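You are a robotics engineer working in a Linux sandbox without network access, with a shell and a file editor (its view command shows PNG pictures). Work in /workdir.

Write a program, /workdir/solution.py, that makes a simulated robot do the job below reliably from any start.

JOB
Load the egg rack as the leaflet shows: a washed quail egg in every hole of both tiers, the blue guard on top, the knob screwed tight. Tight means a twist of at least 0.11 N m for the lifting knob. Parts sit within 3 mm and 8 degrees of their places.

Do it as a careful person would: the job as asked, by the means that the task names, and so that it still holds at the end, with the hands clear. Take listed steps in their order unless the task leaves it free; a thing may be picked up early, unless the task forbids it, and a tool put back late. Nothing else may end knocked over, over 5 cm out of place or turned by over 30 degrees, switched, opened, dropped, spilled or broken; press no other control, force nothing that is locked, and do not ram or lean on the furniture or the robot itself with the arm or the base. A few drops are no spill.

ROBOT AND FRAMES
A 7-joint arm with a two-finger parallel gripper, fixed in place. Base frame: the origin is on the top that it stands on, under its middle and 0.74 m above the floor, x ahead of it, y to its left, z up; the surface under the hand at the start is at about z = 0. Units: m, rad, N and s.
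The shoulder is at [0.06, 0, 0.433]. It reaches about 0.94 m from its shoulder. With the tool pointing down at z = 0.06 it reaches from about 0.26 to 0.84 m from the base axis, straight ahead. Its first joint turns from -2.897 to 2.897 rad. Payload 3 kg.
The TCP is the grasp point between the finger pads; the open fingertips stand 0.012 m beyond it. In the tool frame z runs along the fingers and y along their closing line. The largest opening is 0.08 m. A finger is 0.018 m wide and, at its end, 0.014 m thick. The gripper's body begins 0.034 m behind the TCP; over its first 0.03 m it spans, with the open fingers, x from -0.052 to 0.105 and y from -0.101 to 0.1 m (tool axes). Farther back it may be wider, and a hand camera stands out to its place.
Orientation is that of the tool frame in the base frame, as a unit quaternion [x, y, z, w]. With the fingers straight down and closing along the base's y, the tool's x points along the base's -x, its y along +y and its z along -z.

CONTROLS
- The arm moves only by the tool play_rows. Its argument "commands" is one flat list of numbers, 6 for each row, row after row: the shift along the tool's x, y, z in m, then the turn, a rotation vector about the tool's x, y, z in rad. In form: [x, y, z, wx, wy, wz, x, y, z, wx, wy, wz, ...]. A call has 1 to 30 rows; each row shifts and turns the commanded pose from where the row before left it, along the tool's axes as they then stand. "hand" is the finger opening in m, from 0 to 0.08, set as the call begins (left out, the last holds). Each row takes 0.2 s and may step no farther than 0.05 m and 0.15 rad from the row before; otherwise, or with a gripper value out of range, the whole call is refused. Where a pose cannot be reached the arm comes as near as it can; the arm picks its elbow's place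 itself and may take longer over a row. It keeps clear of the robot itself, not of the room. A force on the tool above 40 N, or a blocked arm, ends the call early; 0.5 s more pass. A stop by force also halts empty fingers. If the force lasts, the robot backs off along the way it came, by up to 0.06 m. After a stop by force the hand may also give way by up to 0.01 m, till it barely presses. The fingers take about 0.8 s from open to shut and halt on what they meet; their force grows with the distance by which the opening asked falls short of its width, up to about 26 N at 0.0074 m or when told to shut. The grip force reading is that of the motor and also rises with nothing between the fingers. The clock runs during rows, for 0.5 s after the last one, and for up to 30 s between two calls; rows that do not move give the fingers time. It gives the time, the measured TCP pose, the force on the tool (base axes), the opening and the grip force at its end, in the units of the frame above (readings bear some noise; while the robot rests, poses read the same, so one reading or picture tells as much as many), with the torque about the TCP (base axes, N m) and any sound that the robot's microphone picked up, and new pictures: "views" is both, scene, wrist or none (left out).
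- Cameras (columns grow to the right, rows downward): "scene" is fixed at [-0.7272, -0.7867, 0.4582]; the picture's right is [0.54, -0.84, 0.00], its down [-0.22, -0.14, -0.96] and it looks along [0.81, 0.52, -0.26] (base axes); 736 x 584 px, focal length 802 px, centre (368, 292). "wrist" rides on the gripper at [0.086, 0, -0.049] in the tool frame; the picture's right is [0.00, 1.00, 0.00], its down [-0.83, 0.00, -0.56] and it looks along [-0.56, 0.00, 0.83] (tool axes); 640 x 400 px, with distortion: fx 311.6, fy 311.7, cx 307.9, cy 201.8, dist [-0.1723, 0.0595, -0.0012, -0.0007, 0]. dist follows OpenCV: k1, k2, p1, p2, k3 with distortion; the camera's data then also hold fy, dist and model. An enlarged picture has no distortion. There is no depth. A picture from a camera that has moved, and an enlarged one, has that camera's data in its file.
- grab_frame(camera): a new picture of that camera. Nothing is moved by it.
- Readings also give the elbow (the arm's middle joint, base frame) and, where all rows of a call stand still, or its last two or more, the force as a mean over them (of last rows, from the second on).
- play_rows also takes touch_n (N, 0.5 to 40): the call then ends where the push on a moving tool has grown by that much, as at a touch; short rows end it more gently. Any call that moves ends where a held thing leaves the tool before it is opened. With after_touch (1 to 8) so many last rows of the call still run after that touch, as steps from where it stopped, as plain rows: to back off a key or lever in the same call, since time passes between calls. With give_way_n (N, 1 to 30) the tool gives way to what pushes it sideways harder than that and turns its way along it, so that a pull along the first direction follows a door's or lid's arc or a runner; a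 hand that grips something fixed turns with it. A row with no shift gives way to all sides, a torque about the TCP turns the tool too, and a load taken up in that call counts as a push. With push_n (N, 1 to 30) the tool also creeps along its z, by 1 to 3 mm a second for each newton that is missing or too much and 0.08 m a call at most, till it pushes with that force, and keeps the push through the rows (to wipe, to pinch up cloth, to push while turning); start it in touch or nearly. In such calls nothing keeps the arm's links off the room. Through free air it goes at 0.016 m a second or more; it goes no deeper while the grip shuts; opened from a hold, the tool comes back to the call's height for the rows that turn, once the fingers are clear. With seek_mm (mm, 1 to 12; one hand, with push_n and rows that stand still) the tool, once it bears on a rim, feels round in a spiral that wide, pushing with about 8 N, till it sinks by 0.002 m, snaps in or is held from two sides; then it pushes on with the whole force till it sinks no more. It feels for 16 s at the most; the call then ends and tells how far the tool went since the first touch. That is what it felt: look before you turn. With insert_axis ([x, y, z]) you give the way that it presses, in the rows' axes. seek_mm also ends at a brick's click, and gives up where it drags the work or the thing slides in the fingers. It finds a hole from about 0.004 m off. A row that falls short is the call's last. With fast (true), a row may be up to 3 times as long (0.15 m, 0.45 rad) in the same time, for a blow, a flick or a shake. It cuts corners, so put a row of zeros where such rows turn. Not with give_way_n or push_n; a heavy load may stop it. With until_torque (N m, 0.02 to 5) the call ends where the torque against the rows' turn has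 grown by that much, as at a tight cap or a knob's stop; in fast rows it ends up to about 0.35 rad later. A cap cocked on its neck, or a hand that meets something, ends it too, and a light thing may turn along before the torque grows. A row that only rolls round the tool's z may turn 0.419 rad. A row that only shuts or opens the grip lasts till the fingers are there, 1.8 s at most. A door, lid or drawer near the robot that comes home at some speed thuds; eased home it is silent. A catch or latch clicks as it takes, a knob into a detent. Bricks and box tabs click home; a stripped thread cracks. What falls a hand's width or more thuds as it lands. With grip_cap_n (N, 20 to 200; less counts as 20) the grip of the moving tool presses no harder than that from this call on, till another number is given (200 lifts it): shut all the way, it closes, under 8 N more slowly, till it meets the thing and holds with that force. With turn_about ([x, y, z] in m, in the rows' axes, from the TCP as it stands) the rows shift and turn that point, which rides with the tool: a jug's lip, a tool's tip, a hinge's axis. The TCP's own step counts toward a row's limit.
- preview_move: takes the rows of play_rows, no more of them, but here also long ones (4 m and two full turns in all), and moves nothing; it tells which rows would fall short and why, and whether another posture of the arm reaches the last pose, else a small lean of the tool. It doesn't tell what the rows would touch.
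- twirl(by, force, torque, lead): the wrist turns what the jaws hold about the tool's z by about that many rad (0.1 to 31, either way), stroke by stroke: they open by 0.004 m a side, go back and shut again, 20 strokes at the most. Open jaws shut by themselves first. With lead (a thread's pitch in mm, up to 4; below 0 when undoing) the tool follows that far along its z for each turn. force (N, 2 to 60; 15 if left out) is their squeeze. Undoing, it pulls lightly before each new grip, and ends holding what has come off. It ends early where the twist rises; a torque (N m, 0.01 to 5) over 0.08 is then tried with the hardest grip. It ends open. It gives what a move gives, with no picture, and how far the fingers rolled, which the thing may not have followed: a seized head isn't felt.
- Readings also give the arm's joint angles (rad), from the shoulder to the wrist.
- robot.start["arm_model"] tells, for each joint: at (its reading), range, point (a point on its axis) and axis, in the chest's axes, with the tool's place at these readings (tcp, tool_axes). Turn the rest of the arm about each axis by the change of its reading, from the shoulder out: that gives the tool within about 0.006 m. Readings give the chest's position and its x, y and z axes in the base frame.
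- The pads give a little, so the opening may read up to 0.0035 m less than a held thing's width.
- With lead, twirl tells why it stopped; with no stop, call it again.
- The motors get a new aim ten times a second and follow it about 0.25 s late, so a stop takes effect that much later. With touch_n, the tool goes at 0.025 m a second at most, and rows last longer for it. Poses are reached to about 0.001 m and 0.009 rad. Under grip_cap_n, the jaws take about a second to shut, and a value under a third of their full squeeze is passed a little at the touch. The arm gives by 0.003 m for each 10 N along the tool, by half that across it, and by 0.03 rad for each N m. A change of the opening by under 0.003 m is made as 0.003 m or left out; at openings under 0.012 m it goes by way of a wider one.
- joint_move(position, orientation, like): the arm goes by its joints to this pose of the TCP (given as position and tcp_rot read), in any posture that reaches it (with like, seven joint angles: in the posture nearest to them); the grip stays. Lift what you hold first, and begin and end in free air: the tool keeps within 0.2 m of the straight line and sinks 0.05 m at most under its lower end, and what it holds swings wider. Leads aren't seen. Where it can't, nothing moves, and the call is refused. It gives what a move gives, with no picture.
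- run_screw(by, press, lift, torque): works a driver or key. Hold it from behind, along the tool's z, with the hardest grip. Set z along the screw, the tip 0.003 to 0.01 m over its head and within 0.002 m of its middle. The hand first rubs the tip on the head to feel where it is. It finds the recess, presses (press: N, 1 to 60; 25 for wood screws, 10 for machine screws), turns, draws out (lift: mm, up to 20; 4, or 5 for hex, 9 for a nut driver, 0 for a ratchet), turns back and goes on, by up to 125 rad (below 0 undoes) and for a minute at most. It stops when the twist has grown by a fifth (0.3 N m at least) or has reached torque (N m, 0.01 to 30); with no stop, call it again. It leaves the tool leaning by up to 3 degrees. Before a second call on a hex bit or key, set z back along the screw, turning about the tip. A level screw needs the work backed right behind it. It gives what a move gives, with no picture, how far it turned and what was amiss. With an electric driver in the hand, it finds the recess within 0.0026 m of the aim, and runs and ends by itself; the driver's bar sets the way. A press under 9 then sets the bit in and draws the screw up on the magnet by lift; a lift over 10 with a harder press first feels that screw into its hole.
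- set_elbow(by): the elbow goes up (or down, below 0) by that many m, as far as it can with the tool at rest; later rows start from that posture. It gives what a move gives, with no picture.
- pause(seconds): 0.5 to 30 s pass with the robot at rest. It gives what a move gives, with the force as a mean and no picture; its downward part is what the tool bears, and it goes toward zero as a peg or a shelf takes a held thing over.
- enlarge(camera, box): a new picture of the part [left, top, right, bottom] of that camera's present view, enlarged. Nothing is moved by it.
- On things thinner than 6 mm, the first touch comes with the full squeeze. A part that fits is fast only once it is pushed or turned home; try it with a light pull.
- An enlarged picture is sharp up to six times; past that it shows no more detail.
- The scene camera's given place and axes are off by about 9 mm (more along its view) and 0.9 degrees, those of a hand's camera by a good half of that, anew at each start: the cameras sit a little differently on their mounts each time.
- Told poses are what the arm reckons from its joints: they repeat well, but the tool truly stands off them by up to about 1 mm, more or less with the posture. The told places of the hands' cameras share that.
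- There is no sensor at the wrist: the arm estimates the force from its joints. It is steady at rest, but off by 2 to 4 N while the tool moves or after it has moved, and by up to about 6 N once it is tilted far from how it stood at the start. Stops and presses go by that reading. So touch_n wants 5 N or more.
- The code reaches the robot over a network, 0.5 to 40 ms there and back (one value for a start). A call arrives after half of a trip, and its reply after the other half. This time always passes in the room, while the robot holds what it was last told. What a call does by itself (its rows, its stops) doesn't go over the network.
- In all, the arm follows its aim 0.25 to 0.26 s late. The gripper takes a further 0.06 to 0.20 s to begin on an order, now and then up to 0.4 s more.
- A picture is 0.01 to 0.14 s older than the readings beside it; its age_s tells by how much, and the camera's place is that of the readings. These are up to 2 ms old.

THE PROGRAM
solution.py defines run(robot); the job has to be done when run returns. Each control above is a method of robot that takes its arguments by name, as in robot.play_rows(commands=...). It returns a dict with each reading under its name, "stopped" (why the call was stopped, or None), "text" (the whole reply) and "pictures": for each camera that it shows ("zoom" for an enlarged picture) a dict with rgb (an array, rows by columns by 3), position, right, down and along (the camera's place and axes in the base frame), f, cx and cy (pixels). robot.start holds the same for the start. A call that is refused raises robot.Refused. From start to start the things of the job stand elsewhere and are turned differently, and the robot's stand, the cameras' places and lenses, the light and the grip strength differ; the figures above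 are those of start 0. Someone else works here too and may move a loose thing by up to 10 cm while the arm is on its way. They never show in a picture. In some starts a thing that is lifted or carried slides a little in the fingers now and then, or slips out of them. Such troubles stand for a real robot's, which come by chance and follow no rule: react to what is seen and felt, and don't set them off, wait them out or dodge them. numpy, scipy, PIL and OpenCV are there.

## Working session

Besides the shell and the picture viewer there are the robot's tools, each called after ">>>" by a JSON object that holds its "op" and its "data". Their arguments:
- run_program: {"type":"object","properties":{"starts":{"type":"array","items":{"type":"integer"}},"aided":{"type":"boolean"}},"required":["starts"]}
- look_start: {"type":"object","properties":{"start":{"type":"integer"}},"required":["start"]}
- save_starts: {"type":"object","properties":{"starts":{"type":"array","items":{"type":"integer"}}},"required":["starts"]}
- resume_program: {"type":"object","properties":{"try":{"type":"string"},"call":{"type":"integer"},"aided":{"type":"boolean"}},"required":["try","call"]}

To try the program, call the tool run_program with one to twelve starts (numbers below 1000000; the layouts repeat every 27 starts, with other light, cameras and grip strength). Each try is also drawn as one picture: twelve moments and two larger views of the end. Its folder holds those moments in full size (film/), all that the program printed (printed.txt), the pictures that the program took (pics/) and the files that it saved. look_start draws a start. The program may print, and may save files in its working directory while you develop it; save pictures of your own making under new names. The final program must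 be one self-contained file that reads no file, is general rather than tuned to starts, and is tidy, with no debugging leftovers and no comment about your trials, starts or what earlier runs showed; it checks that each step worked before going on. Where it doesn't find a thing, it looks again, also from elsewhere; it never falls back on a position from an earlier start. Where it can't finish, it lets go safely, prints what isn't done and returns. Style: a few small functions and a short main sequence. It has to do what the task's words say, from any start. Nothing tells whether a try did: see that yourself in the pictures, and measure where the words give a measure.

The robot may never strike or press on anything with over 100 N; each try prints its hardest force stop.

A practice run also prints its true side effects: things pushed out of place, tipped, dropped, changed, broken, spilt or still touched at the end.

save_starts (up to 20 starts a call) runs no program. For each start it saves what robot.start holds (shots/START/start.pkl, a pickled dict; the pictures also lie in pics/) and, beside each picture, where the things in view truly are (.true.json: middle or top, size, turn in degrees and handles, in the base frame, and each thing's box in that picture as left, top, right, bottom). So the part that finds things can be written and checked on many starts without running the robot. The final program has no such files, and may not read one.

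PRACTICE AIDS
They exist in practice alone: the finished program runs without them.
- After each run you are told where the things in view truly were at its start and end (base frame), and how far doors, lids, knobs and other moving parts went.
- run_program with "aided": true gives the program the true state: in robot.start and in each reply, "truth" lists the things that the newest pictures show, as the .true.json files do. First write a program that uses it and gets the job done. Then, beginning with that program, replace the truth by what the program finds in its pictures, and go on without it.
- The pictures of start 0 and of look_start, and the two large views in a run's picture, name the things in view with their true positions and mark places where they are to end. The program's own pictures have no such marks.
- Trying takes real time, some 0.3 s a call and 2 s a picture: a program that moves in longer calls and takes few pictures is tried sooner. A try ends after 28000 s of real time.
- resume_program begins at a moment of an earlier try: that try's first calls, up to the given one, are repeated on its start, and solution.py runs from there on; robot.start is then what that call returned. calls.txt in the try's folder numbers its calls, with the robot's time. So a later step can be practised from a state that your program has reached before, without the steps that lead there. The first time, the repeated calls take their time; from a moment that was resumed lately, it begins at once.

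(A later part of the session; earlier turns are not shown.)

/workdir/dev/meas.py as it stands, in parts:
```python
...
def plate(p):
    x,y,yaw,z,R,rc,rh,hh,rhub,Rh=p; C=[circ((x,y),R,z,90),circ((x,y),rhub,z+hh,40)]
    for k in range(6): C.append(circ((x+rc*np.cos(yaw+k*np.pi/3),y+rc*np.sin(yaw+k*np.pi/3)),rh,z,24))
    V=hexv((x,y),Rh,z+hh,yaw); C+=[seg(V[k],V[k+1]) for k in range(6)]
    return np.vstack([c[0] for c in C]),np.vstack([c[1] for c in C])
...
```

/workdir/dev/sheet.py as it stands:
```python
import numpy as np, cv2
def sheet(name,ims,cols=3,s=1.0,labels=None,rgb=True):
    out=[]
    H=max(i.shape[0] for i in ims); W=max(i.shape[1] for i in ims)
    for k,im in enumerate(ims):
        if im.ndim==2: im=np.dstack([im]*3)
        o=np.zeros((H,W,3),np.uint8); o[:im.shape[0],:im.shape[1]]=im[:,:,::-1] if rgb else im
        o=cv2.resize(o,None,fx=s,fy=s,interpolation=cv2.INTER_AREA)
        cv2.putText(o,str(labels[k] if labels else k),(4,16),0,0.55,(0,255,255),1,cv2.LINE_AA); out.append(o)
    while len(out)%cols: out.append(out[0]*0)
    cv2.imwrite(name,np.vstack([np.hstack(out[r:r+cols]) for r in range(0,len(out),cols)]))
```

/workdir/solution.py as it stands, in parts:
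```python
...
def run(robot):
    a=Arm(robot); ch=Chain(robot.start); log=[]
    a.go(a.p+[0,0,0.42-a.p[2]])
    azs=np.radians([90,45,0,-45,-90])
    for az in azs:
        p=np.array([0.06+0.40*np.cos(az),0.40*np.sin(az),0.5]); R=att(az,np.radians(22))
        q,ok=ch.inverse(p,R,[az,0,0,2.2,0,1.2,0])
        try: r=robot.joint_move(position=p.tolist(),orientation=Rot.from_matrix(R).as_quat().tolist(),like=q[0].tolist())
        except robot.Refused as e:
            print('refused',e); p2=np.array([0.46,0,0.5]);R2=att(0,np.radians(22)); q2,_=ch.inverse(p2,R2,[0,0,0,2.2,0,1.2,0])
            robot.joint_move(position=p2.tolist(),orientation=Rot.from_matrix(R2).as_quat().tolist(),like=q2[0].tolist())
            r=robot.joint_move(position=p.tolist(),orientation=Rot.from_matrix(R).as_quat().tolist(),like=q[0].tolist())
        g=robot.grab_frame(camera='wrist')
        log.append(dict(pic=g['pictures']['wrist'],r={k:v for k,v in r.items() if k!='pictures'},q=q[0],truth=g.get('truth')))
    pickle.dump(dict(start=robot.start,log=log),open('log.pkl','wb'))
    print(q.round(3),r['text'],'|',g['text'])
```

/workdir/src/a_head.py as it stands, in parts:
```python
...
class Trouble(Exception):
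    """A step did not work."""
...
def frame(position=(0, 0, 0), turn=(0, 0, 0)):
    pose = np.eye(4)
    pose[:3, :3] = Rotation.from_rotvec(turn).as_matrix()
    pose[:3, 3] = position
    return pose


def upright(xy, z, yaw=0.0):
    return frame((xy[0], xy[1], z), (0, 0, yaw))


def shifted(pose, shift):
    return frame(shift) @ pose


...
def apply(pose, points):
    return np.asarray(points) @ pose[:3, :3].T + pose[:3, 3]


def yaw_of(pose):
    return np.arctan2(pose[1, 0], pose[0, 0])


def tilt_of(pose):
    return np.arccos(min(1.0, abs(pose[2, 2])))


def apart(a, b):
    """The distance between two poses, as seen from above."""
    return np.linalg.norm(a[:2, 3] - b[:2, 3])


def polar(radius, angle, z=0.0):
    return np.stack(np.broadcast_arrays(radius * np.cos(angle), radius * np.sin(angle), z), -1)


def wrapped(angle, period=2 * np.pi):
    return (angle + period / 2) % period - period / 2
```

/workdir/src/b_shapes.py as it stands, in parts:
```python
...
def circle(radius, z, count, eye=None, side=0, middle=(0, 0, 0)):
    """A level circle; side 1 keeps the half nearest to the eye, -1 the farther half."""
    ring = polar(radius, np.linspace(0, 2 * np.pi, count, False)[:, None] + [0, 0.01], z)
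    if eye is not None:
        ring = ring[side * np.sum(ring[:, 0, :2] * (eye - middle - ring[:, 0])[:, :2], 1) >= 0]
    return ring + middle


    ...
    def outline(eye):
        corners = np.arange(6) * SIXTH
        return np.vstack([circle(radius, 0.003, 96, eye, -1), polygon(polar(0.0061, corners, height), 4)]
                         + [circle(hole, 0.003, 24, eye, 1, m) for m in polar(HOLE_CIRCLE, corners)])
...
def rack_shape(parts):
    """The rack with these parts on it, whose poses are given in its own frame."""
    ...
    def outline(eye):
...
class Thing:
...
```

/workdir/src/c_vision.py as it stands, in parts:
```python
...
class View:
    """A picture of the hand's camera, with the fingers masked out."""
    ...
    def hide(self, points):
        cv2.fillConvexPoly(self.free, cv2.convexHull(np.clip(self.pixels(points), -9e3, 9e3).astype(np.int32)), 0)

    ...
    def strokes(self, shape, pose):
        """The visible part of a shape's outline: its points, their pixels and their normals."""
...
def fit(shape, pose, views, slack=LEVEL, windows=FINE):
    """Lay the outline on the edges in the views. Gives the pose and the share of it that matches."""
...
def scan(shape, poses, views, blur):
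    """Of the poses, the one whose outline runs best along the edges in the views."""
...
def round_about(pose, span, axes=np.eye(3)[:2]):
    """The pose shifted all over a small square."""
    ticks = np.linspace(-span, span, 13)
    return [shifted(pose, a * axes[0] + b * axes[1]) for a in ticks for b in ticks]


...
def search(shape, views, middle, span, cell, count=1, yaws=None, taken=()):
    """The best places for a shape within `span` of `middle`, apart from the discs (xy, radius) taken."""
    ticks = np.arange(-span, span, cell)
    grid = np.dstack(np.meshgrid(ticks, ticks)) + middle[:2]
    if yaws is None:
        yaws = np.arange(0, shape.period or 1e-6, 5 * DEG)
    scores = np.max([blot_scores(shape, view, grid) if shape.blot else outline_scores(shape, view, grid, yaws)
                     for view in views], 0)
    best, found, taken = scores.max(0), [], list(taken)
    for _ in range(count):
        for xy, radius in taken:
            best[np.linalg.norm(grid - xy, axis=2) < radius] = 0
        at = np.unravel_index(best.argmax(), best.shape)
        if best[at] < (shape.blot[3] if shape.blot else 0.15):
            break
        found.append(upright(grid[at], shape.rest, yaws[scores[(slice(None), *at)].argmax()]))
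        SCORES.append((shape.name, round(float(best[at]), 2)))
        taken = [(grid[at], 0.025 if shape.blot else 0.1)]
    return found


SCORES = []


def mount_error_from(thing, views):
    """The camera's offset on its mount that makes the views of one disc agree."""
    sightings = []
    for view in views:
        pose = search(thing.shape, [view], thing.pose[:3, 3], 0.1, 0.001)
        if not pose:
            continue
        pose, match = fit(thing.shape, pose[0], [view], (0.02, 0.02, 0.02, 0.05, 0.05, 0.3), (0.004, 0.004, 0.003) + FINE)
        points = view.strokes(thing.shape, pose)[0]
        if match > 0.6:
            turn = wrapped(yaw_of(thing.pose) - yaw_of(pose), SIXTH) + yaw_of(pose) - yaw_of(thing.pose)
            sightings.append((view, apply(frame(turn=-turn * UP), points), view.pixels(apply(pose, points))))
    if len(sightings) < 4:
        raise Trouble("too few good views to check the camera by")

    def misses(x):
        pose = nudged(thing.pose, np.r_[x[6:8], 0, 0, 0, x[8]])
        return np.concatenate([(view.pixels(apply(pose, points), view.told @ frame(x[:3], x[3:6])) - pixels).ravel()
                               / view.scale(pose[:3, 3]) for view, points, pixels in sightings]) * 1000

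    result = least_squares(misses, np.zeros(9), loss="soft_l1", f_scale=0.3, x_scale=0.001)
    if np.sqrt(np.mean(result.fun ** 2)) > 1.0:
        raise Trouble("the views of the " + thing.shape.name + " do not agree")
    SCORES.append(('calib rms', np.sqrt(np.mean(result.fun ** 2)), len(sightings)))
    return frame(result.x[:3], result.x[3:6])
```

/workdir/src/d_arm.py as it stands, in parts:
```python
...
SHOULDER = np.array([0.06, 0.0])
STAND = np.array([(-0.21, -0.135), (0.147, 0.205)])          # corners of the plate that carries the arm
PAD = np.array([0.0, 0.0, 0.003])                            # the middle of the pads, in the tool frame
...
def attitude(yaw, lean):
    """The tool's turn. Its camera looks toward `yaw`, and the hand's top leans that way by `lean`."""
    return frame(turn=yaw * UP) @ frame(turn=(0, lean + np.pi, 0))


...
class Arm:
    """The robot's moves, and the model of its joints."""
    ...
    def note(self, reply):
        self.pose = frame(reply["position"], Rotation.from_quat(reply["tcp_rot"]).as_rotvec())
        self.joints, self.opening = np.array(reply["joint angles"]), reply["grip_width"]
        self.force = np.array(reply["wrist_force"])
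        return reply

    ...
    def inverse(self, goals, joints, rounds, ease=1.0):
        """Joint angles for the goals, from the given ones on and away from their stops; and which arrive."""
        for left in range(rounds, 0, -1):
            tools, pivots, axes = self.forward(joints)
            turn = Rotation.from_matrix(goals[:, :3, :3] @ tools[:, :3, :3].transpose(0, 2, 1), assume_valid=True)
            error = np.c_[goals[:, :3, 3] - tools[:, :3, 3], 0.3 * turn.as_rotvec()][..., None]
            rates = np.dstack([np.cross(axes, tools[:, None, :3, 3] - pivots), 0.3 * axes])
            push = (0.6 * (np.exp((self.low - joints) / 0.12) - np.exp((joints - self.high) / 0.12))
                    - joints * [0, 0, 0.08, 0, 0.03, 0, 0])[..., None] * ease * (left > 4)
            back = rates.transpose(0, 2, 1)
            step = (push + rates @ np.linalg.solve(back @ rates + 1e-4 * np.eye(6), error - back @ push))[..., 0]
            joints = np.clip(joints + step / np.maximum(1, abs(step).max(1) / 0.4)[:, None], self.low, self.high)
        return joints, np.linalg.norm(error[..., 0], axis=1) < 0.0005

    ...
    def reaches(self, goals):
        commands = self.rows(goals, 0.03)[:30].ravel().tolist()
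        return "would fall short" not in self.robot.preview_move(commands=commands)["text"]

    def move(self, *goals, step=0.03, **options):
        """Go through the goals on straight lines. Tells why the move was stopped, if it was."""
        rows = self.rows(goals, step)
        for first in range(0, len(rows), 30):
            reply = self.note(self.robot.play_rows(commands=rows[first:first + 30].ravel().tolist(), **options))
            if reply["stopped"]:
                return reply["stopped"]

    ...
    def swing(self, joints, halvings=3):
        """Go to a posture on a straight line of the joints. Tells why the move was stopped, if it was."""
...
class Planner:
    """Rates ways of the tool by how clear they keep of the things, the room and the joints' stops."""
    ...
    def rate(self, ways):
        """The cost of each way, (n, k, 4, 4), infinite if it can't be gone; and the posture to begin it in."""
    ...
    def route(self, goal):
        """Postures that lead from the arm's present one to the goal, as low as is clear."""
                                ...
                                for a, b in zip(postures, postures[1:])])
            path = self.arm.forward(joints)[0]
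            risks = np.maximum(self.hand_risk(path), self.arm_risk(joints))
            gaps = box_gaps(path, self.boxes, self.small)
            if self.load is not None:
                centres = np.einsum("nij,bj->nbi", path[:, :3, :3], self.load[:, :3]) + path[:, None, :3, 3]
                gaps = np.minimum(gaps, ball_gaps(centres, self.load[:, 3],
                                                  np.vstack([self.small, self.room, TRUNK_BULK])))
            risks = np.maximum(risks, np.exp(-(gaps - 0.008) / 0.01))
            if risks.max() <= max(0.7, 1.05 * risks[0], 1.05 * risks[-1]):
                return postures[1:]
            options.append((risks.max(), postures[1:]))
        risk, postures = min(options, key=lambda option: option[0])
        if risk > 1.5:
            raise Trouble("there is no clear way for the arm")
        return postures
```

```bash
cd /workdir; python3 - <<'E'
p='src/d_arm.py'; s=open(p).read()
s=s.replace(", assume_valid=True","").replace("np.exp(-(gaps - 0.008) / 0.01)","np.exp(-(gaps - 0.012) / 0.02)")
open(p,'w').write(s)
p='src/c_vision.py'; s=open(p).read()
s=s.replace('''    ticks = np.arange(-span, span, cell)
''','''    size = 2.2 * shape.blot[1] if shape.blot else np.linalg.norm(shape.outline(None)[..., :2], axis=2).max()
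    ticks = np.arange(-span - size, span + size, cell)
''')
s=s.replace('''    best, found, taken = scores.max(0), [], list(taken)
''','''    best, found = scores.max(0) * (abs(grid - middle[:2]).max(2) <= span), []
''')
s=s.replace("        SCORES.append((shape.name, round(float(best[at]), 2)))\n","        log('  search', shape.name, float(best[at]), found[-1]) #DBG\n")
s=s.replace("SCORES = []\n\n\n","")
s=s.replace("    SCORES.append(('calib rms', np.sqrt(np.mean(result.fun ** 2)), len(sightings)))\n","    log('calib rms', np.sqrt(np.mean(result.fun ** 2)), len(sightings), result.x[:3] * 1000, result.x[3:6] / DEG) #DBG\n")
s=s.replace("pose = search(thing.shape, [view], thing.pose[:3, 3], 0.1, 0.001)","pose = search(thing.shape, [view], thing.pose[:3, 3], 0.03, 0.001)")
open(p,'w').write(s)
E
cat > src/e_cell.py <<'E'
# ---------------------------------------------------------------- knowing where things are

WORK_MIDDLE, WORK_SPAN = np.array([0.38, 0.05]), 0.62
YAWS = np.arange(24) * 15 * DEG
IN_HAND = (0.004, 0.004, 0.004, 0.05, 0.05, 0.1)


class Bench:
    """The robot, with what it knows of the things round it."""

    def __init__(self, robot):
        self.robot, self.arm = robot, Arm(robot)
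        self.mount_error = np.eye(4)
        self.lens = View(robot.start["pictures"]["wrist"], self.arm.pose, self.arm.opening, self.mount_error)
        self.mount = inv(self.arm.pose) @ self.lens.told
        self.wanted = [GUARD, TIER, TIER, SPACER, KNOB] + [EGG] * 12
        self.loose, self.scenery = [], []
        self.rack, self.mounted = None, []      # the poses of mounted parts are in the rack's frame
        self.held = None                        # and that of a held part in the tool's

    def planner(self, opening=None, without=None):
        things = [thing for thing in [self.rack, *self.loose, *self.scenery] if thing and thing is not without]
        return Planner(self.arm, things, opening or self.arm.opening, self.held and self.held.bulk())

    def travel(self, posture):
        for joints in self.planner().route(posture):
            self.check(self.arm.swing(joints))

    def check(self, stopped):
        if stopped:
            raise Trouble("the arm was stopped: " + stopped)

    def picture(self, thing=None, margin=0.0, masked=True):
        """A view from where the hand is: the whole one, or enlarged round a thing."""
        self.arm.note(self.robot.pause(seconds=0.5))
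        if thing is None:
            picture = self.robot.grab_frame(camera="wrist")["pictures"]["wrist"]
        else:
            camera = self.arm.pose @ self.mount @ self.mount_error
            points = apply(thing.pose, thing.shape.outline(apply(inv(thing.pose), camera[:3, 3]))[:, 0])
            pixels = self.lens.pixels(points[:, None] + polar(margin, YAWS[::3]), camera).reshape(-1, 2)
            size = np.array(self.lens.free.shape[::-1])
            low, high = np.clip(pixels.min(0) - 6, 0, size - size // 6), np.clip(pixels.max(0) + 6, 0, size)
            box = np.r_[low, np.maximum(high, low + size // 6)].astype(int).tolist()
            picture = self.robot.enlarge(camera="wrist", box=box)["pictures"]["zoom"]
        view = View(picture, self.arm.pose, self.arm.opening, self.mount_error)
        if self.held and masked:
            bulk = self.held.bulk()
            view.hide(apply(self.arm.pose, bulk[:, None, :3] + (bulk[:, 3, None, None] + 0.002)
                            * np.vstack([np.eye(3), -np.eye(3)])).reshape(-1, 3))
        keep(view, picture, self) #DBG
        return view

    def face(self, point, distances, turns, rays=((0, 0, 1),)):
        """Go where the camera has the point on one of its rays, with the tool turned in one of these ways."""
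        spots = [apply(self.mount, distance * np.array(ray) / np.linalg.norm(ray))
                 for distance in distances for ray in rays]
        costs, postures = self.planner().rate([[shifted(turn, point - apply(turn, spot))]
                                               for spot in spots for turn in turns])
        costs += 0.1 * np.repeat(np.arange(len(spots)), len(turns))
        if np.isfinite(costs.min()):
            self.travel(postures[costs.argmin()])
        return np.isfinite(costs.min())

    def views_round(self, thing, height, distances, leans, bearings):
        """Enlarged views of a thing from several sides."""
        point = apply(thing.pose, height * UP)
        outward = np.arctan2(*(point[:2] - SHOULDER)[::-1])
        for bearing in bearings:
            turns = [attitude(outward + (bearing + off) * DEG, lean * DEG) for off in (-20, 0, 20) for lean in leans]
            if self.face(point, distances, turns):
                yield self.picture(thing, 0.012)

    def survey(self):
        """Look over the whole top from above, and find everything anew."""
        views = []
        for azimuth in np.array([80, 40, 0, -40, -80]) * DEG * (1 if self.arm.pose[1, 3] > 0 else -1):
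            goal = shifted(attitude(azimuth, 22 * DEG), polar(0.4, azimuth, 0.5) + np.r_[SHOULDER, 0])
            self.travel(self.arm.inverse(goal[None], np.array([[azimuth, 0, 0, 2.2, 0, 1.2, 0]]), 20)[0][0])
            views.append(self.picture())
        self.recognise(views)
        return views

    def recognise(self, views):
        def find(shape, middle=WORK_MIDDLE, span=WORK_SPAN, cell=0.002, count=1, **options):
            poses = search(shape, views, middle, span, cell, count, **options)
            if len(poses) < count:
                raise Trouble("can't find the " + shape.name)
            return [Thing(shape, pose) for pose in poses]

        def taken():
            return [(thing.pose[:2, 3], 0.07 if thing.shape.period else 0.02) for thing in found]

        wanted = [shape for shape in self.wanted]
        if self.held:
            wanted.remove(self.held.shape)
        found = find(self.rack.shape, self.rack.pose[:2, 3], 0.15, yaws=[yaw_of(self.rack.pose)]) if self.mounted else []
        for shape in (GUARD, TIER):
            found += find(shape, count=wanted.count(shape), taken=taken()) if shape in wanted else []
        if not self.mounted:
            found = find(rack_shape([]), taken=taken(), yaws=[yaw_of(self.rack.pose) if self.rack else 0]) + found
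        if not self.scenery:
            tiers = np.mean([thing.pose[:2, 3] for thing in found if thing.shape is TIER], 0)
            tray, = find(TRAY, tiers, 0.16, 0.004, yaws=np.arange(0, np.pi, 2 * DEG))
            if apply(inv(tray.pose), np.r_[tiers, 0])[0] > 0:
                tray.pose = tray.pose @ frame(turn=np.pi * UP)
            leaflet, = find(LEAFLET, found[0].pose[:2, 3], 0.4, 0.005,
                            yaws=yaw_of(tray.pose) + np.arange(-24, 25, 2) * DEG)
            self.scenery = [tray, leaflet]
            self.refit_scenery(views)
        for shape in (SPACER, KNOB):
            found += find(shape, self.scenery[0].pose[:2, 3], 0.25, taken=taken()) if shape in wanted else []
        if EGG in wanted:
            found += find(EGG, found[0].pose[:2, 3], 0.45, count=wanted.count(EGG), taken=taken())
        self.rack, self.loose = found[0], found[1:]

    def refit_scenery(self, views):
        for thing in self.scenery:
            thing.pose, match = fit(thing.shape, thing.pose, views, windows=(0.02, 0.012, 0.008, 0.005))
            log('scenery', thing.shape.name, thing.pose, match) #DBG

    def calibrate(self, views):
        """Work out how the camera sits on its mount, from views of one tier."""
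        tier = min((thing for thing in self.loose if thing.shape is TIER),
                   key=lambda thing: abs(np.linalg.norm(thing.pose[:2, 3] - SHOULDER) - 0.42))
        close = list(self.views_round(tier, 0.003, (0.19, 0.24, 0.3), (0, 15, 30, 45), (-90, -30, 30, 90, 170)))
        self.mount_error = mount_error_from(tier, close)
        for view in views:
            view.camera = view.told @ self.mount_error
        self.recognise(views)
        self.refit_scenery(views)

    def measure_post(self):
        """Find the rack's place and the turn of its hexagon, from several sides."""
        rack = self.rack
        views = list(self.views_round(rack, 0.1, (0.17, 0.22), (-10, 0, 10), (-70, 0, 70)))
        poses = search(rack.shape, views, rack.pose[:3, 3], 0.02, 0.001, yaws=[0])
        if len(views) < 2 or not poses:
            raise Trouble("can't make out the rack's post")
        pose = fit(rack.shape, poses[0], views)[0]
        pose = scan(rack.shape, [pose @ frame(turn=yaw * UP) for yaw in np.arange(60) * DEG], views, 0.0001)
        rack.pose, match = fit(rack.shape, pose, views, windows=(0.0007, 0.0005, 0.0003, 0.0003))
        log('post', rack.pose, match) #DBG
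        mark(views, rack) #DBG
        if match < 0.4:
            raise Trouble("can't make out the rack's post")

    def sight(self, thing):
        """Measure a thing that stands in front of the camera. Tells if it is about where it was thought."""
        view = self.picture(thing, 0.025)
        yaws = [yaw_of(thing.pose)] if thing is self.rack else None
        for pose in search(thing.shape, [view], thing.pose[:3, 3], 0.014, 0.001, yaws=yaws):
            pose = upright(pose[:2, 3], pose[2, 3], yaw_of(thing.pose)
                           + wrapped(yaw_of(pose) - yaw_of(thing.pose), thing.shape.period or 1e-9))
            pose, match = fit(thing.shape, scan(thing.shape, round_about(pose, 0.006), [view], 0.0005), [view])
            log('sight', thing.shape.name, pose, 'match', match, 'moved', apart(pose, thing.pose) * 1000) #DBG
            mark([view], Thing(thing.shape, pose)) #DBG
            if match > 0.45:
                thing.pose = pose
                return True
        return False

    def measure_held(self):
        """See how the part lies in the fingers."""
        shape, tool = self.held.shape, self.arm.pose
        view = self.picture(Thing(shape, tool @ self.held.pose), 0.008, masked=False)
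        tool = view.tool
        pose = scan(shape, round_about(tool @ self.held.pose, 0.006, tool[:3, ::2].T), [view], 0.0004)
        pose, match = fit(shape, pose, [view], IN_HAND)
        change = inv(tool) @ pose @ inv(self.held.pose) #DBG
        log('held', shape.name, 'shift', ((inv(tool) @ pose)[:3, 3] - self.held.pose[:3, 3]) * 1000, 'turn', Rotation.from_matrix(change[:3, :3]).as_rotvec() / DEG, 'match', match, 'width', self.arm.opening * 1000) #DBG
        mark([view], Thing(shape, pose)) #DBG
        if match < 0.35:
            raise Trouble("can't make out the " + shape.name + " in the hand")
        self.held.pose = inv(tool) @ pose


E
cat > src/f_job.py <<'E'
# ---------------------------------------------------------------- handling

def grasp_at(shape, pose, yaw, lean):
    """The tool's pose for gripping an upright part."""
    turn = attitude(yaw, lean)
    pads = pose[:3, 3] + UP * (shape.tips + 0.009 * (np.cos(lean) + abs(np.sin(lean))))
    return shifted(turn, pads - apply(turn, PAD))


def backed(tool, distance):
    return tool @ frame((0, 0, -distance))


def picking_way(shape, pose, grasp):
    """In along the fingers, up, and out from under the arm's plate."""
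    away = np.r_[pose[:2, 3] - np.clip(pose[:2, 3], *STAND), 0]
    gap = np.linalg.norm(away) + 1e-9
    out = away / gap * max(0, np.linalg.norm(shape.bulk[:, :2], axis=1).max() + 0.03 - gap)
    return [backed(grasp, 0.08), backed(grasp, 0.02), grasp,
            shifted(grasp, 0.04 * UP), shifted(grasp, 0.04 * UP + out), shifted(grasp, 0.08 * UP + out)]


def placing_way(shape, place, grip):
    """Down from over the post, and back along the fingers."""
    seat = place @ inv(grip)
    rise = (0.135 if shape is EGG else STUD_TOP + 0.012) - place[2, 3]
    return [shifted(seat, rise * UP), shifted(seat, rise / 2 * UP), seat, backed(seat, 0.03), backed(seat, 0.07)]


def places_for(shape, rack, slot, grip):
    """The poses in which a part may go into a slot of the rack."""
    turns = np.arange(6) * SIXTH if shape.period else YAWS
    return [rack.pose @ frame(slot, turn * UP) for turn in turns]


def choose_grasp(bench, shape, slot, leans):
    """The part, and the way to take it, that is clearest both where it lies and at the rack."""
    best = (np.inf,)
    for lean in np.array(leans) * DEG:
        for part in (thing for thing in bench.loose if thing.shape is shape):
            if shape.period or part is next(thing for thing in bench.loose if thing.shape is shape):
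                place = bench.rack.pose @ frame(slot)
                grips = [inv(grasp_at(shape, place, yaw + yaw_of(place) - yaw_of(part.pose), lean)) @ place
                         for yaw in YAWS]
                placing = bench.planner(shape.width + 0.005).rate([placing_way(shape, place, g) for g in grips])[0]
                placing = np.tile(placing.reshape(6, 4).min(0), 6) if shape.period else np.full(24, placing.min())
            if placing.min() + 0.3 * abs(lean) >= best[0]:
                continue
            ways = [picking_way(shape, part.pose, grasp_at(shape, part.pose, yaw, lean)) for yaw in YAWS]
            costs, postures = bench.planner(shape.width + 0.012, without=part).rate(ways)
            costs += placing + 0.3 * abs(lean)
            k = costs.argmin()
            if costs[k] < best[0]:
                best = (costs[k], part, YAWS[k], lean, postures[k], placing[k])
    log('grasp', shape.name, *([best[0], best[5], best[1].pose, 'yaw', best[2] / DEG, 'lean', best[3] / DEG, best[4]] if len(best) > 1 else ['none'])) #DBG
    if len(best) == 1:
        raise Trouble("there is no clear way to take the " + shape.name)
    return best[1:5]


def pick(bench, shape, slot, leans):
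    arm = bench.arm
    part, yaw, lean, posture = choose_grasp(bench, shape, slot, leans)
    bench.travel(posture)
    if not bench.sight(part):
        raise Trouble("the " + shape.name + " is not where it was")
    way = picking_way(shape, part.pose, grasp_at(shape, part.pose, yaw, lean))
    if not arm.reaches(way):
        raise Trouble("the " + shape.name + " is out of reach")
    arm.grip(shape.width + 0.012)
    bench.check(arm.move(backed(way[2], 0.05), way[1], step=0.02))
    bench.check(arm.move(way[2], step=0.005))
    log('  at grasp', (arm.pose[:3, 3] - way[2][:3, 3]) * 1000, arm.force) #DBG
    grip = inv(arm.pose) @ part.pose
    arm.grip(0.0, grip_cap_n=20 if shape is EGG else 200)
    log('  gripped', arm.opening * 1000, arm.force) #DBG
    if abs(arm.opening - shape.width + 0.001) > 0.003:
        raise Trouble("the fingers missed the " + shape.name)
    bench.loose.remove(part)
    bench.held = Thing(shape, grip)
    bench.check(arm.move(*way[3:], step=0.015))


def bring(bench, slot):
    """Carry the held part over its slot, and measure it and the rack there. Gives its place."""
    arm, shape = bench.arm, bench.held.shape
    places = places_for(shape, bench.rack, slot, bench.held.pose)
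    ways = [placing_way(shape, place, bench.held.pose) for place in places]
    costs, postures = bench.planner(shape.width + 0.005).rate(ways)
    k = costs.argmin()
    log('place', costs[k], ways[k][2], postures[k]) #DBG
    if not np.isfinite(costs[k]):
        raise Trouble("there is no clear way to put the " + shape.name + " on")
    place = inv(bench.rack.pose) @ places[k]
    if shape is not EGG or slot[2] > SPACER_SEAT:
        turn = shifted(ways[k][0], -ways[k][0][:3, 3])
        rays = [(0, -0.45, 1), (0.6, -0.4, 1), (-0.6, -0.4, 1)] if shape.period else [(0, -0.1, 1), (0, -0.35, 1)]
        bench.face(apply(bench.rack.pose, 0.12 * UP), (0.17, 0.22), [turn], rays)
    else:
        bench.travel(postures[k])
    if not bench.sight(bench.rack):
        raise Trouble("the rack is not where it was")
    if abs(arm.joints - postures[k]).max() > 0.2 or shape is not EGG:
        bench.travel(postures[k])
    bench.measure_held()
    return bench.rack.pose @ place


def let_go(bench, place):
    arm, shape = bench.arm, bench.held.shape
    arm.grip(shape.width + (0.005 if shape is EGG else 0.012))
    log('  released', arm.opening * 1000, arm.force) #DBG
    bench.held = None
    bench.wanted.remove(shape)
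    bench.mounted.append(Thing(shape, inv(bench.rack.pose) @ place))
    bench.rack.shape = rack_shape(bench.mounted)
    bench.check(arm.move(backed(arm.pose, 0.015), step=0.005) or arm.move(backed(arm.pose, 0.07)))


def lower(bench, place):
    """Set the held part down in its place, by touch."""
    arm, shape = bench.arm, bench.held.shape
    above, _, seat, *_ = placing_way(shape, place, bench.held.pose)
    bench.check(arm.move(above, step=0.01))
    if shape is EGG:
        bench.check(arm.move(shifted(seat, 0.008 * UP), step=0.015))
    stopped = arm.move(shifted(seat, -0.001 * UP), step=0.004, touch_n=8)
    log('  lowered', (arm.pose[:3, 3] - seat[:3, 3]) * 1000, arm.force, stopped) #DBG
    if arm.pose[2, 3] > seat[2, 3] + 0.003:
        raise Trouble("the " + shape.name + " does not go down")


def put_on(bench, shape, slot, leans):
    pick(bench, shape, slot, leans)
    place = bring(bench, slot)
    lower(bench, place)
    let_go(bench, place)


def fill_tier(bench, level):
    outward = np.arctan2(*(bench.rack.pose[:2, 3] - SHOULDER)[::-1])
    last = round((outward - yaw_of(bench.rack.pose)) / SIXTH)
    for hole in range(last + 1, last + 7):
        put_on(bench, EGG, polar(HOLE_CIRCLE, hole * SIXTH, level + EGG_IN_TIER), (0, 15, 30, 45))


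def screw_knob(bench):
    arm = bench.arm
    pick(bench, KNOB, KNOB_SEAT * UP, (0,))
    place = bring(bench, KNOB_SEAT * UP)
    above, _, seat, *_ = placing_way(KNOB, place, bench.held.pose)
    bench.check(arm.move(above, step=0.01))
    stopped = arm.move(shifted(seat, 0.005 * UP), step=0.002, touch_n=5)
    log('  knob down', (arm.pose[:3, 3] - seat[:3, 3]) * 1000, arm.force, stopped) #DBG
    for _ in range(4):
        reply = arm.note(bench.robot.twirl(by=31, torque=0.16, lead=1.0))
        log('  twirl', (arm.pose[:3, 3] - seat[:3, 3]) * 1000, reply['text']) #DBG
        if reply['stopped']:
            break
    arm.grip(0.06)
    arm.move(backed(arm.pose, 0.08))


def run(robot):
    bench = Bench(robot)
    bench.arm.move(shifted(bench.arm.pose, (0.42 - bench.arm.pose[2, 3]) * UP))
    bench.calibrate(bench.survey())
    bench.measure_post()
    put_on(bench, TIER, LOWER_SEAT * UP, (45,))
    fill_tier(bench, LOWER_SEAT)
    put_on(bench, SPACER, SPACER_SEAT * UP, (45,))
    put_on(bench, TIER, UPPER_SEAT * UP, (0, 45))
    fill_tier(bench, UPPER_SEAT)
    put_on(bench, GUARD, GUARD_SEAT * UP, (0,))
    screw_knob(bench)
E
cat > src/z_debug.py <<'E'


import pickle, time, traceback
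KEPT, STATE, T0 = [], {}, time.time()
def fmt(x):
    if isinstance(x, np.ndarray) and x.shape == (4, 4):
        return '(%.1f %.1f %.1f y%.1f t%.1f)' % (*x[:3, 3] * 1000, yaw_of(x) / DEG, tilt_of(x) / DEG)
    if isinstance(x, np.ndarray): return '[' + ' '.join('%.2f' % v for v in x.ravel()) + ']'
    return '%.2f' % x if isinstance(x, float) else str(x)
LINES = []
def log(*a):
    LINES.append('%3d ' % STATE.get('calls', 0) + ' '.join(map(fmt, a)))
def keep(view, picture, bench):
    view.index = len(KEPT)
    KEPT.append(dict(picture=dict(picture, rgb=cv2.imencode('.png', picture['rgb'])[1]), tool=view.tool, opening=bench.arm.opening, err=bench.mount_error,
                     free=cv2.imencode('.png', view.free)[1], marks=[], call=STATE.get('calls', 0), mounted=[(t.shape.name, t.pose) for t in bench.mounted],
                     held=bench.held and (bench.held.shape.name, bench.held.pose.copy()), truth=STATE.get('truth')))
    STATE['bench'] = bench
def mark(views, thing):
    for v in views: KEPT[v.index]['marks'].append((thing.shape.name, thing.pose.copy()))
    LINES[-1] += ' pic ' + ','.join(str(v.index) for v in views)
class Spy:
    def __init__(s, robot): s.r, s.start, s.Refused = robot, robot.start, robot.Refused
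    def __getattr__(s, name):
        def call(**k):
            STATE['calls'] = STATE.get('calls', 0) + 1
            try: reply = getattr(s.r, name)(**k)
            except s.r.Refused as e:
                log('REFUSED', name, str(e)); raise
            if reply.get('truth'): STATE['truth'] = reply['truth']
            extra = [l for l in reply['text'].split('\n') if l.split(':')[0] not in ('time', 'position', 'tcp_rot', 'wrist_force', 'ft_torque', 'grip_width', 'gripper_force', 'joint angles', 'elbow', 'chest position', 'chest axes', "joints allow a turn about the tool's z of", 'taken', 'every row is in reach') and name not in ('enlarge', 'pause') and not l.startswith('truth')]
            if reply['stopped'] or extra: log('NOTE', name, reply['stopped'], extra)
            if name == 'joint_move' and abs(np.array(reply['joint angles']) - k['like']).max() > 0.25: log('POSTURE', np.array(k['like']), np.array(reply['joint angles']))
            STATE['time'] = reply.get('time', STATE.get('time'))
            return reply
        return call
real_run = run
def run(robot):
    try: real_run(Spy(robot))
    except Exception:
        log(traceback.format_exc()); print(traceback.format_exc()[-400:])
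    b = STATE.get('bench')
    open('log.txt', 'w').write('\n'.join(LINES) + '\n')
    pickle.dump(dict(kept=KEPT, start={k: v for k, v in robot.start.items()}), open('kept.pkl', 'wb'))
    print('mounted', b and len(b.mounted), 'real %.0f s, cpu %.0f s' % (time.time() - T0, time.process_time()))
E
cat > build.sh <<'E'
#!/bin/bash
# build.sh [final]
cd /workdir
if [ "$1" = final ]; then cat src/[a-f]_*.py | grep -v '#DBG$' > solution.py; else cat src/[a-f]_*.py src/z_debug.py > solution.py; fi
python3 -c "import ast;ast.parse(open('solution.py').read())"; wc -l solution.py
E
chmod +x build.sh; ./build.sh
cat > dev/off.py <<'E'
import sys,pickle,time,json,glob; sys.path.insert(0,'/workdir/dev')
from sheet import sheet
for f in sorted(glob.glob('/workdir/src/[a-z]_*.py')): exec(compile(open(f).read(),f,'exec'))
np.set_printoptions(precision=2,suppress=True,linewidth=160)
def log(*a): print(' '.join(map(fmt,a)))
def mark(*a): pass
SH={s.name:s for s in (TIER,GUARD,SPACER,KNOB,EGG,TRAY,LEAFLET)}
def tool(p,q): return frame(p,Rotation.from_quat(q).as_rotvec())
def overlay(view,things,s=1,mask=False):
    im=cv2.resize(np.clip(view.rgb,0,255).astype(np.uint8),None,fx=s,fy=s,interpolation=cv2.INTER_CUBIC)
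    if mask: im[cv2.resize(view.free,None,fx=s,fy=s)==0,1]=160
    for sh,pose in things:
        for u in view.strokes(sh,pose)[1]: cv2.circle(im,tuple((((u+.5)*s-.5)*16).astype(int)),14,(0,255,0) if sh.name in('spacer',) else (255,0,0),-1,cv2.LINE_AA,4)
    return im
def load(run): return pickle.load(open(sorted(glob.glob(f'/workdir/runs/{run}/kept.pkl'))[-1],'rb'))
def view_of(k,err=None):
    v=View(dict(k['picture'],rgb=cv2.imdecode(k['picture']['rgb'],-1)),k['tool'],k['opening'],k['err'] if err is None else err)
    v.free=cv2.imdecode(k['free'],-1); return v
def shape_of(k,name): return rack_shape([Thing(SH[n],p) for n,p in k['mounted']]) if name=='rack' else SH[name]
class Fake:
    def __init__(s,start): s.start=start
E
cat > dev/pics.py <<'E'
exec(open('/workdir/dev/off.py').read())
# pics.py run i,j,k [cols] [scale]
K=load(sys.argv[1])['kept']; idx=[int(i) for i in sys.argv[2].split(',')]
sheet('/workdir/v/a.png',[overlay(view_of(K[i]),[(shape_of(K[i],n),p) for n,p in K[i]['marks']]) for i in idx],int(sys.argv[3]) if len(sys.argv)>3 else 3,float(sys.argv[4]) if len(sys.argv)>4 else 1,idx)
E
cat > /tmp/t2.py <<'E'
exec(open('/workdir/dev/off.py').read())
for s in (3,20):
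    D=pickle.load(open(f'runs/006_start{s}/log.pkl','rb')); b=Bench(Fake(D['start']))
    V=[View(l['pic'],tool(l['r']['position'],l['r']['tcp_rot']),0.08,np.eye(4)) for l in D['log']]
    t=time.time(); b.recognise(V); print('t',time.time()-t)
    for sh,slot,leans in ((TIER,LOWER_SEAT*UP,(45,)),(EGG,polar(0.046,0,0.02),(0,15,30,45)),(SPACER,SPACER_SEAT*UP,(45,)),(TIER,UPPER_SEAT*UP,(0,45)),(GUARD,GUARD_SEAT*UP,(0,)),(KNOB,KNOB_SEAT*UP,(0,))):
        t=time.time()
        try: choose_grasp(b,sh,slot,leans)
        except Trouble as e: print(e)
        print('   t %.1f'%(time.time()-t))
E
python3 /tmp/t2.py 2>&1 | grep -v "search egg 0.[1-9]"
```

```text
1071 solution.py
  search guard 0.78 (632.0 370.0 10.0 y0.0 t0.0)
  search tier 0.80 (638.0 236.0 10.0 y0.0 t0.0)
  search tier 0.33 (796.0 242.0 10.0 y5.0 t0.0)
  search rack 0.49 (458.5 276.5 0.0 y0.0 t0.0)
  search tray 0.69 (715.2 305.2 0.0 y92.0 t0.0)
  search leaflet 0.88 (530.5 -96.5 0.0 y90.0 t0.0)
scenery tray (715.6 305.1 0.0 y92.2 t0.0) 0.71
scenery leaflet (526.5 -96.9 0.0 y89.9 t0.0) 0.66
  search spacer 0.44 (729.4 376.9 10.0 y0.0 t0.0)
  search knob 0.53 (620.2 547.7 10.0 y0.0 t0.0)
t 21.178518772125244
grasp tier 1.95 1.45 (638.0 236.0 10.0 y0.0 t0.0) yaw 90.00 lean 45.00 [0.65 1.11 -0.02 1.22 -0.60 1.39 -0.64]
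   t 0.2
grasp egg 0.64 0.31 (318.8 320.8 13.0 y0.0 t0.0) yaw 45.00 lean 30.00 [0.86 0.60 0.01 2.12 0.04 0.95 0.05]
   t 2.2
grasp spacer 2.67 1.41 (729.4 376.9 10.0 y0.0 t0.0) yaw 270.00 lean 45.00 [0.02 1.15 0.43 1.39 0.70 0.61 1.16]
   t 0.1
grasp tier 1.19 0.70 (638.0 236.0 10.0 y0.0 t0.0) yaw 90.00 lean 45.00 [0.65 1.11 -0.02 1.22 -0.60 1.39 -0.64]
   t 0.3
grasp guard 0.69 0.58 (632.0 370.0 10.0 y0.0 t0.0) yaw 75.00 lean 0.00 [0.57 0.88 0.00 1.61 0.00 0.65 -0.74]
   t 0.1
grasp knob none
there is no clear way to take the knob
   t 0.1
  search guard 0.83 (356.0 -72.0 10.0 y35.0 t0.0)
  search tier 0.91 (236.0 -244.0 10.0 y35.0 t0.0)
  search tier 0.82 (222.0 -84.0 10.0 y35.0 t0.0)
  search rack 0.53 (310.5 122.5 0.0 y0.0 t0.0)
  search tray 0.70 (295.2 -157.8 0.0 y6.0 t0.0)
  search leaflet 0.53 (527.5 109.5 0.0 y6.0 t0.0)
scenery tray (293.7 -158.7 0.0 y5.2 t0.0) 0.65
scenery leaflet (529.1 112.7 0.0 y5.3 t0.0) 0.56
  search spacer 0.50 (393.5 -174.9 10.0 y0.0 t0.0)
  search knob 0.84 (338.3 -218.1 10.0 y0.0 t0.0)
t 19.828969478607178
grasp tier 1.92 1.45 (236.0 -244.0 10.0 y35.0 t0.0) yaw 330.00 lean 45.00 [-0.42 0.62 -0.34 2.27 0.02 1.05 -0.27]
   t 0.2
grasp egg 0.58 0.31 (272.8 426.8 13.0 y0.0 t0.0) yaw 60.00 lean 30.00 [1.09 0.73 0.01 1.85 0.02 1.08 0.03]
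   t 1.5
grasp spacer 3.49 1.40 (393.5 -174.9 10.0 y0.0 t0.0) yaw 345.00 lean 45.00 [-0.38 0.76 -0.03 1.94 -0.09 1.22 -0.08]
   t 0.1
grasp tier 1.17 0.69 (236.0 -244.0 10.0 y35.0 t0.0) yaw 330.00 lean 45.00 [-0.42 0.62 -0.34 2.27 0.02 1.05 -0.27]
   t 0.3
grasp guard none
there is no clear way to take the guard
   t 0.1
grasp knob none
there is no clear way to take the knob
   t 0.1
```

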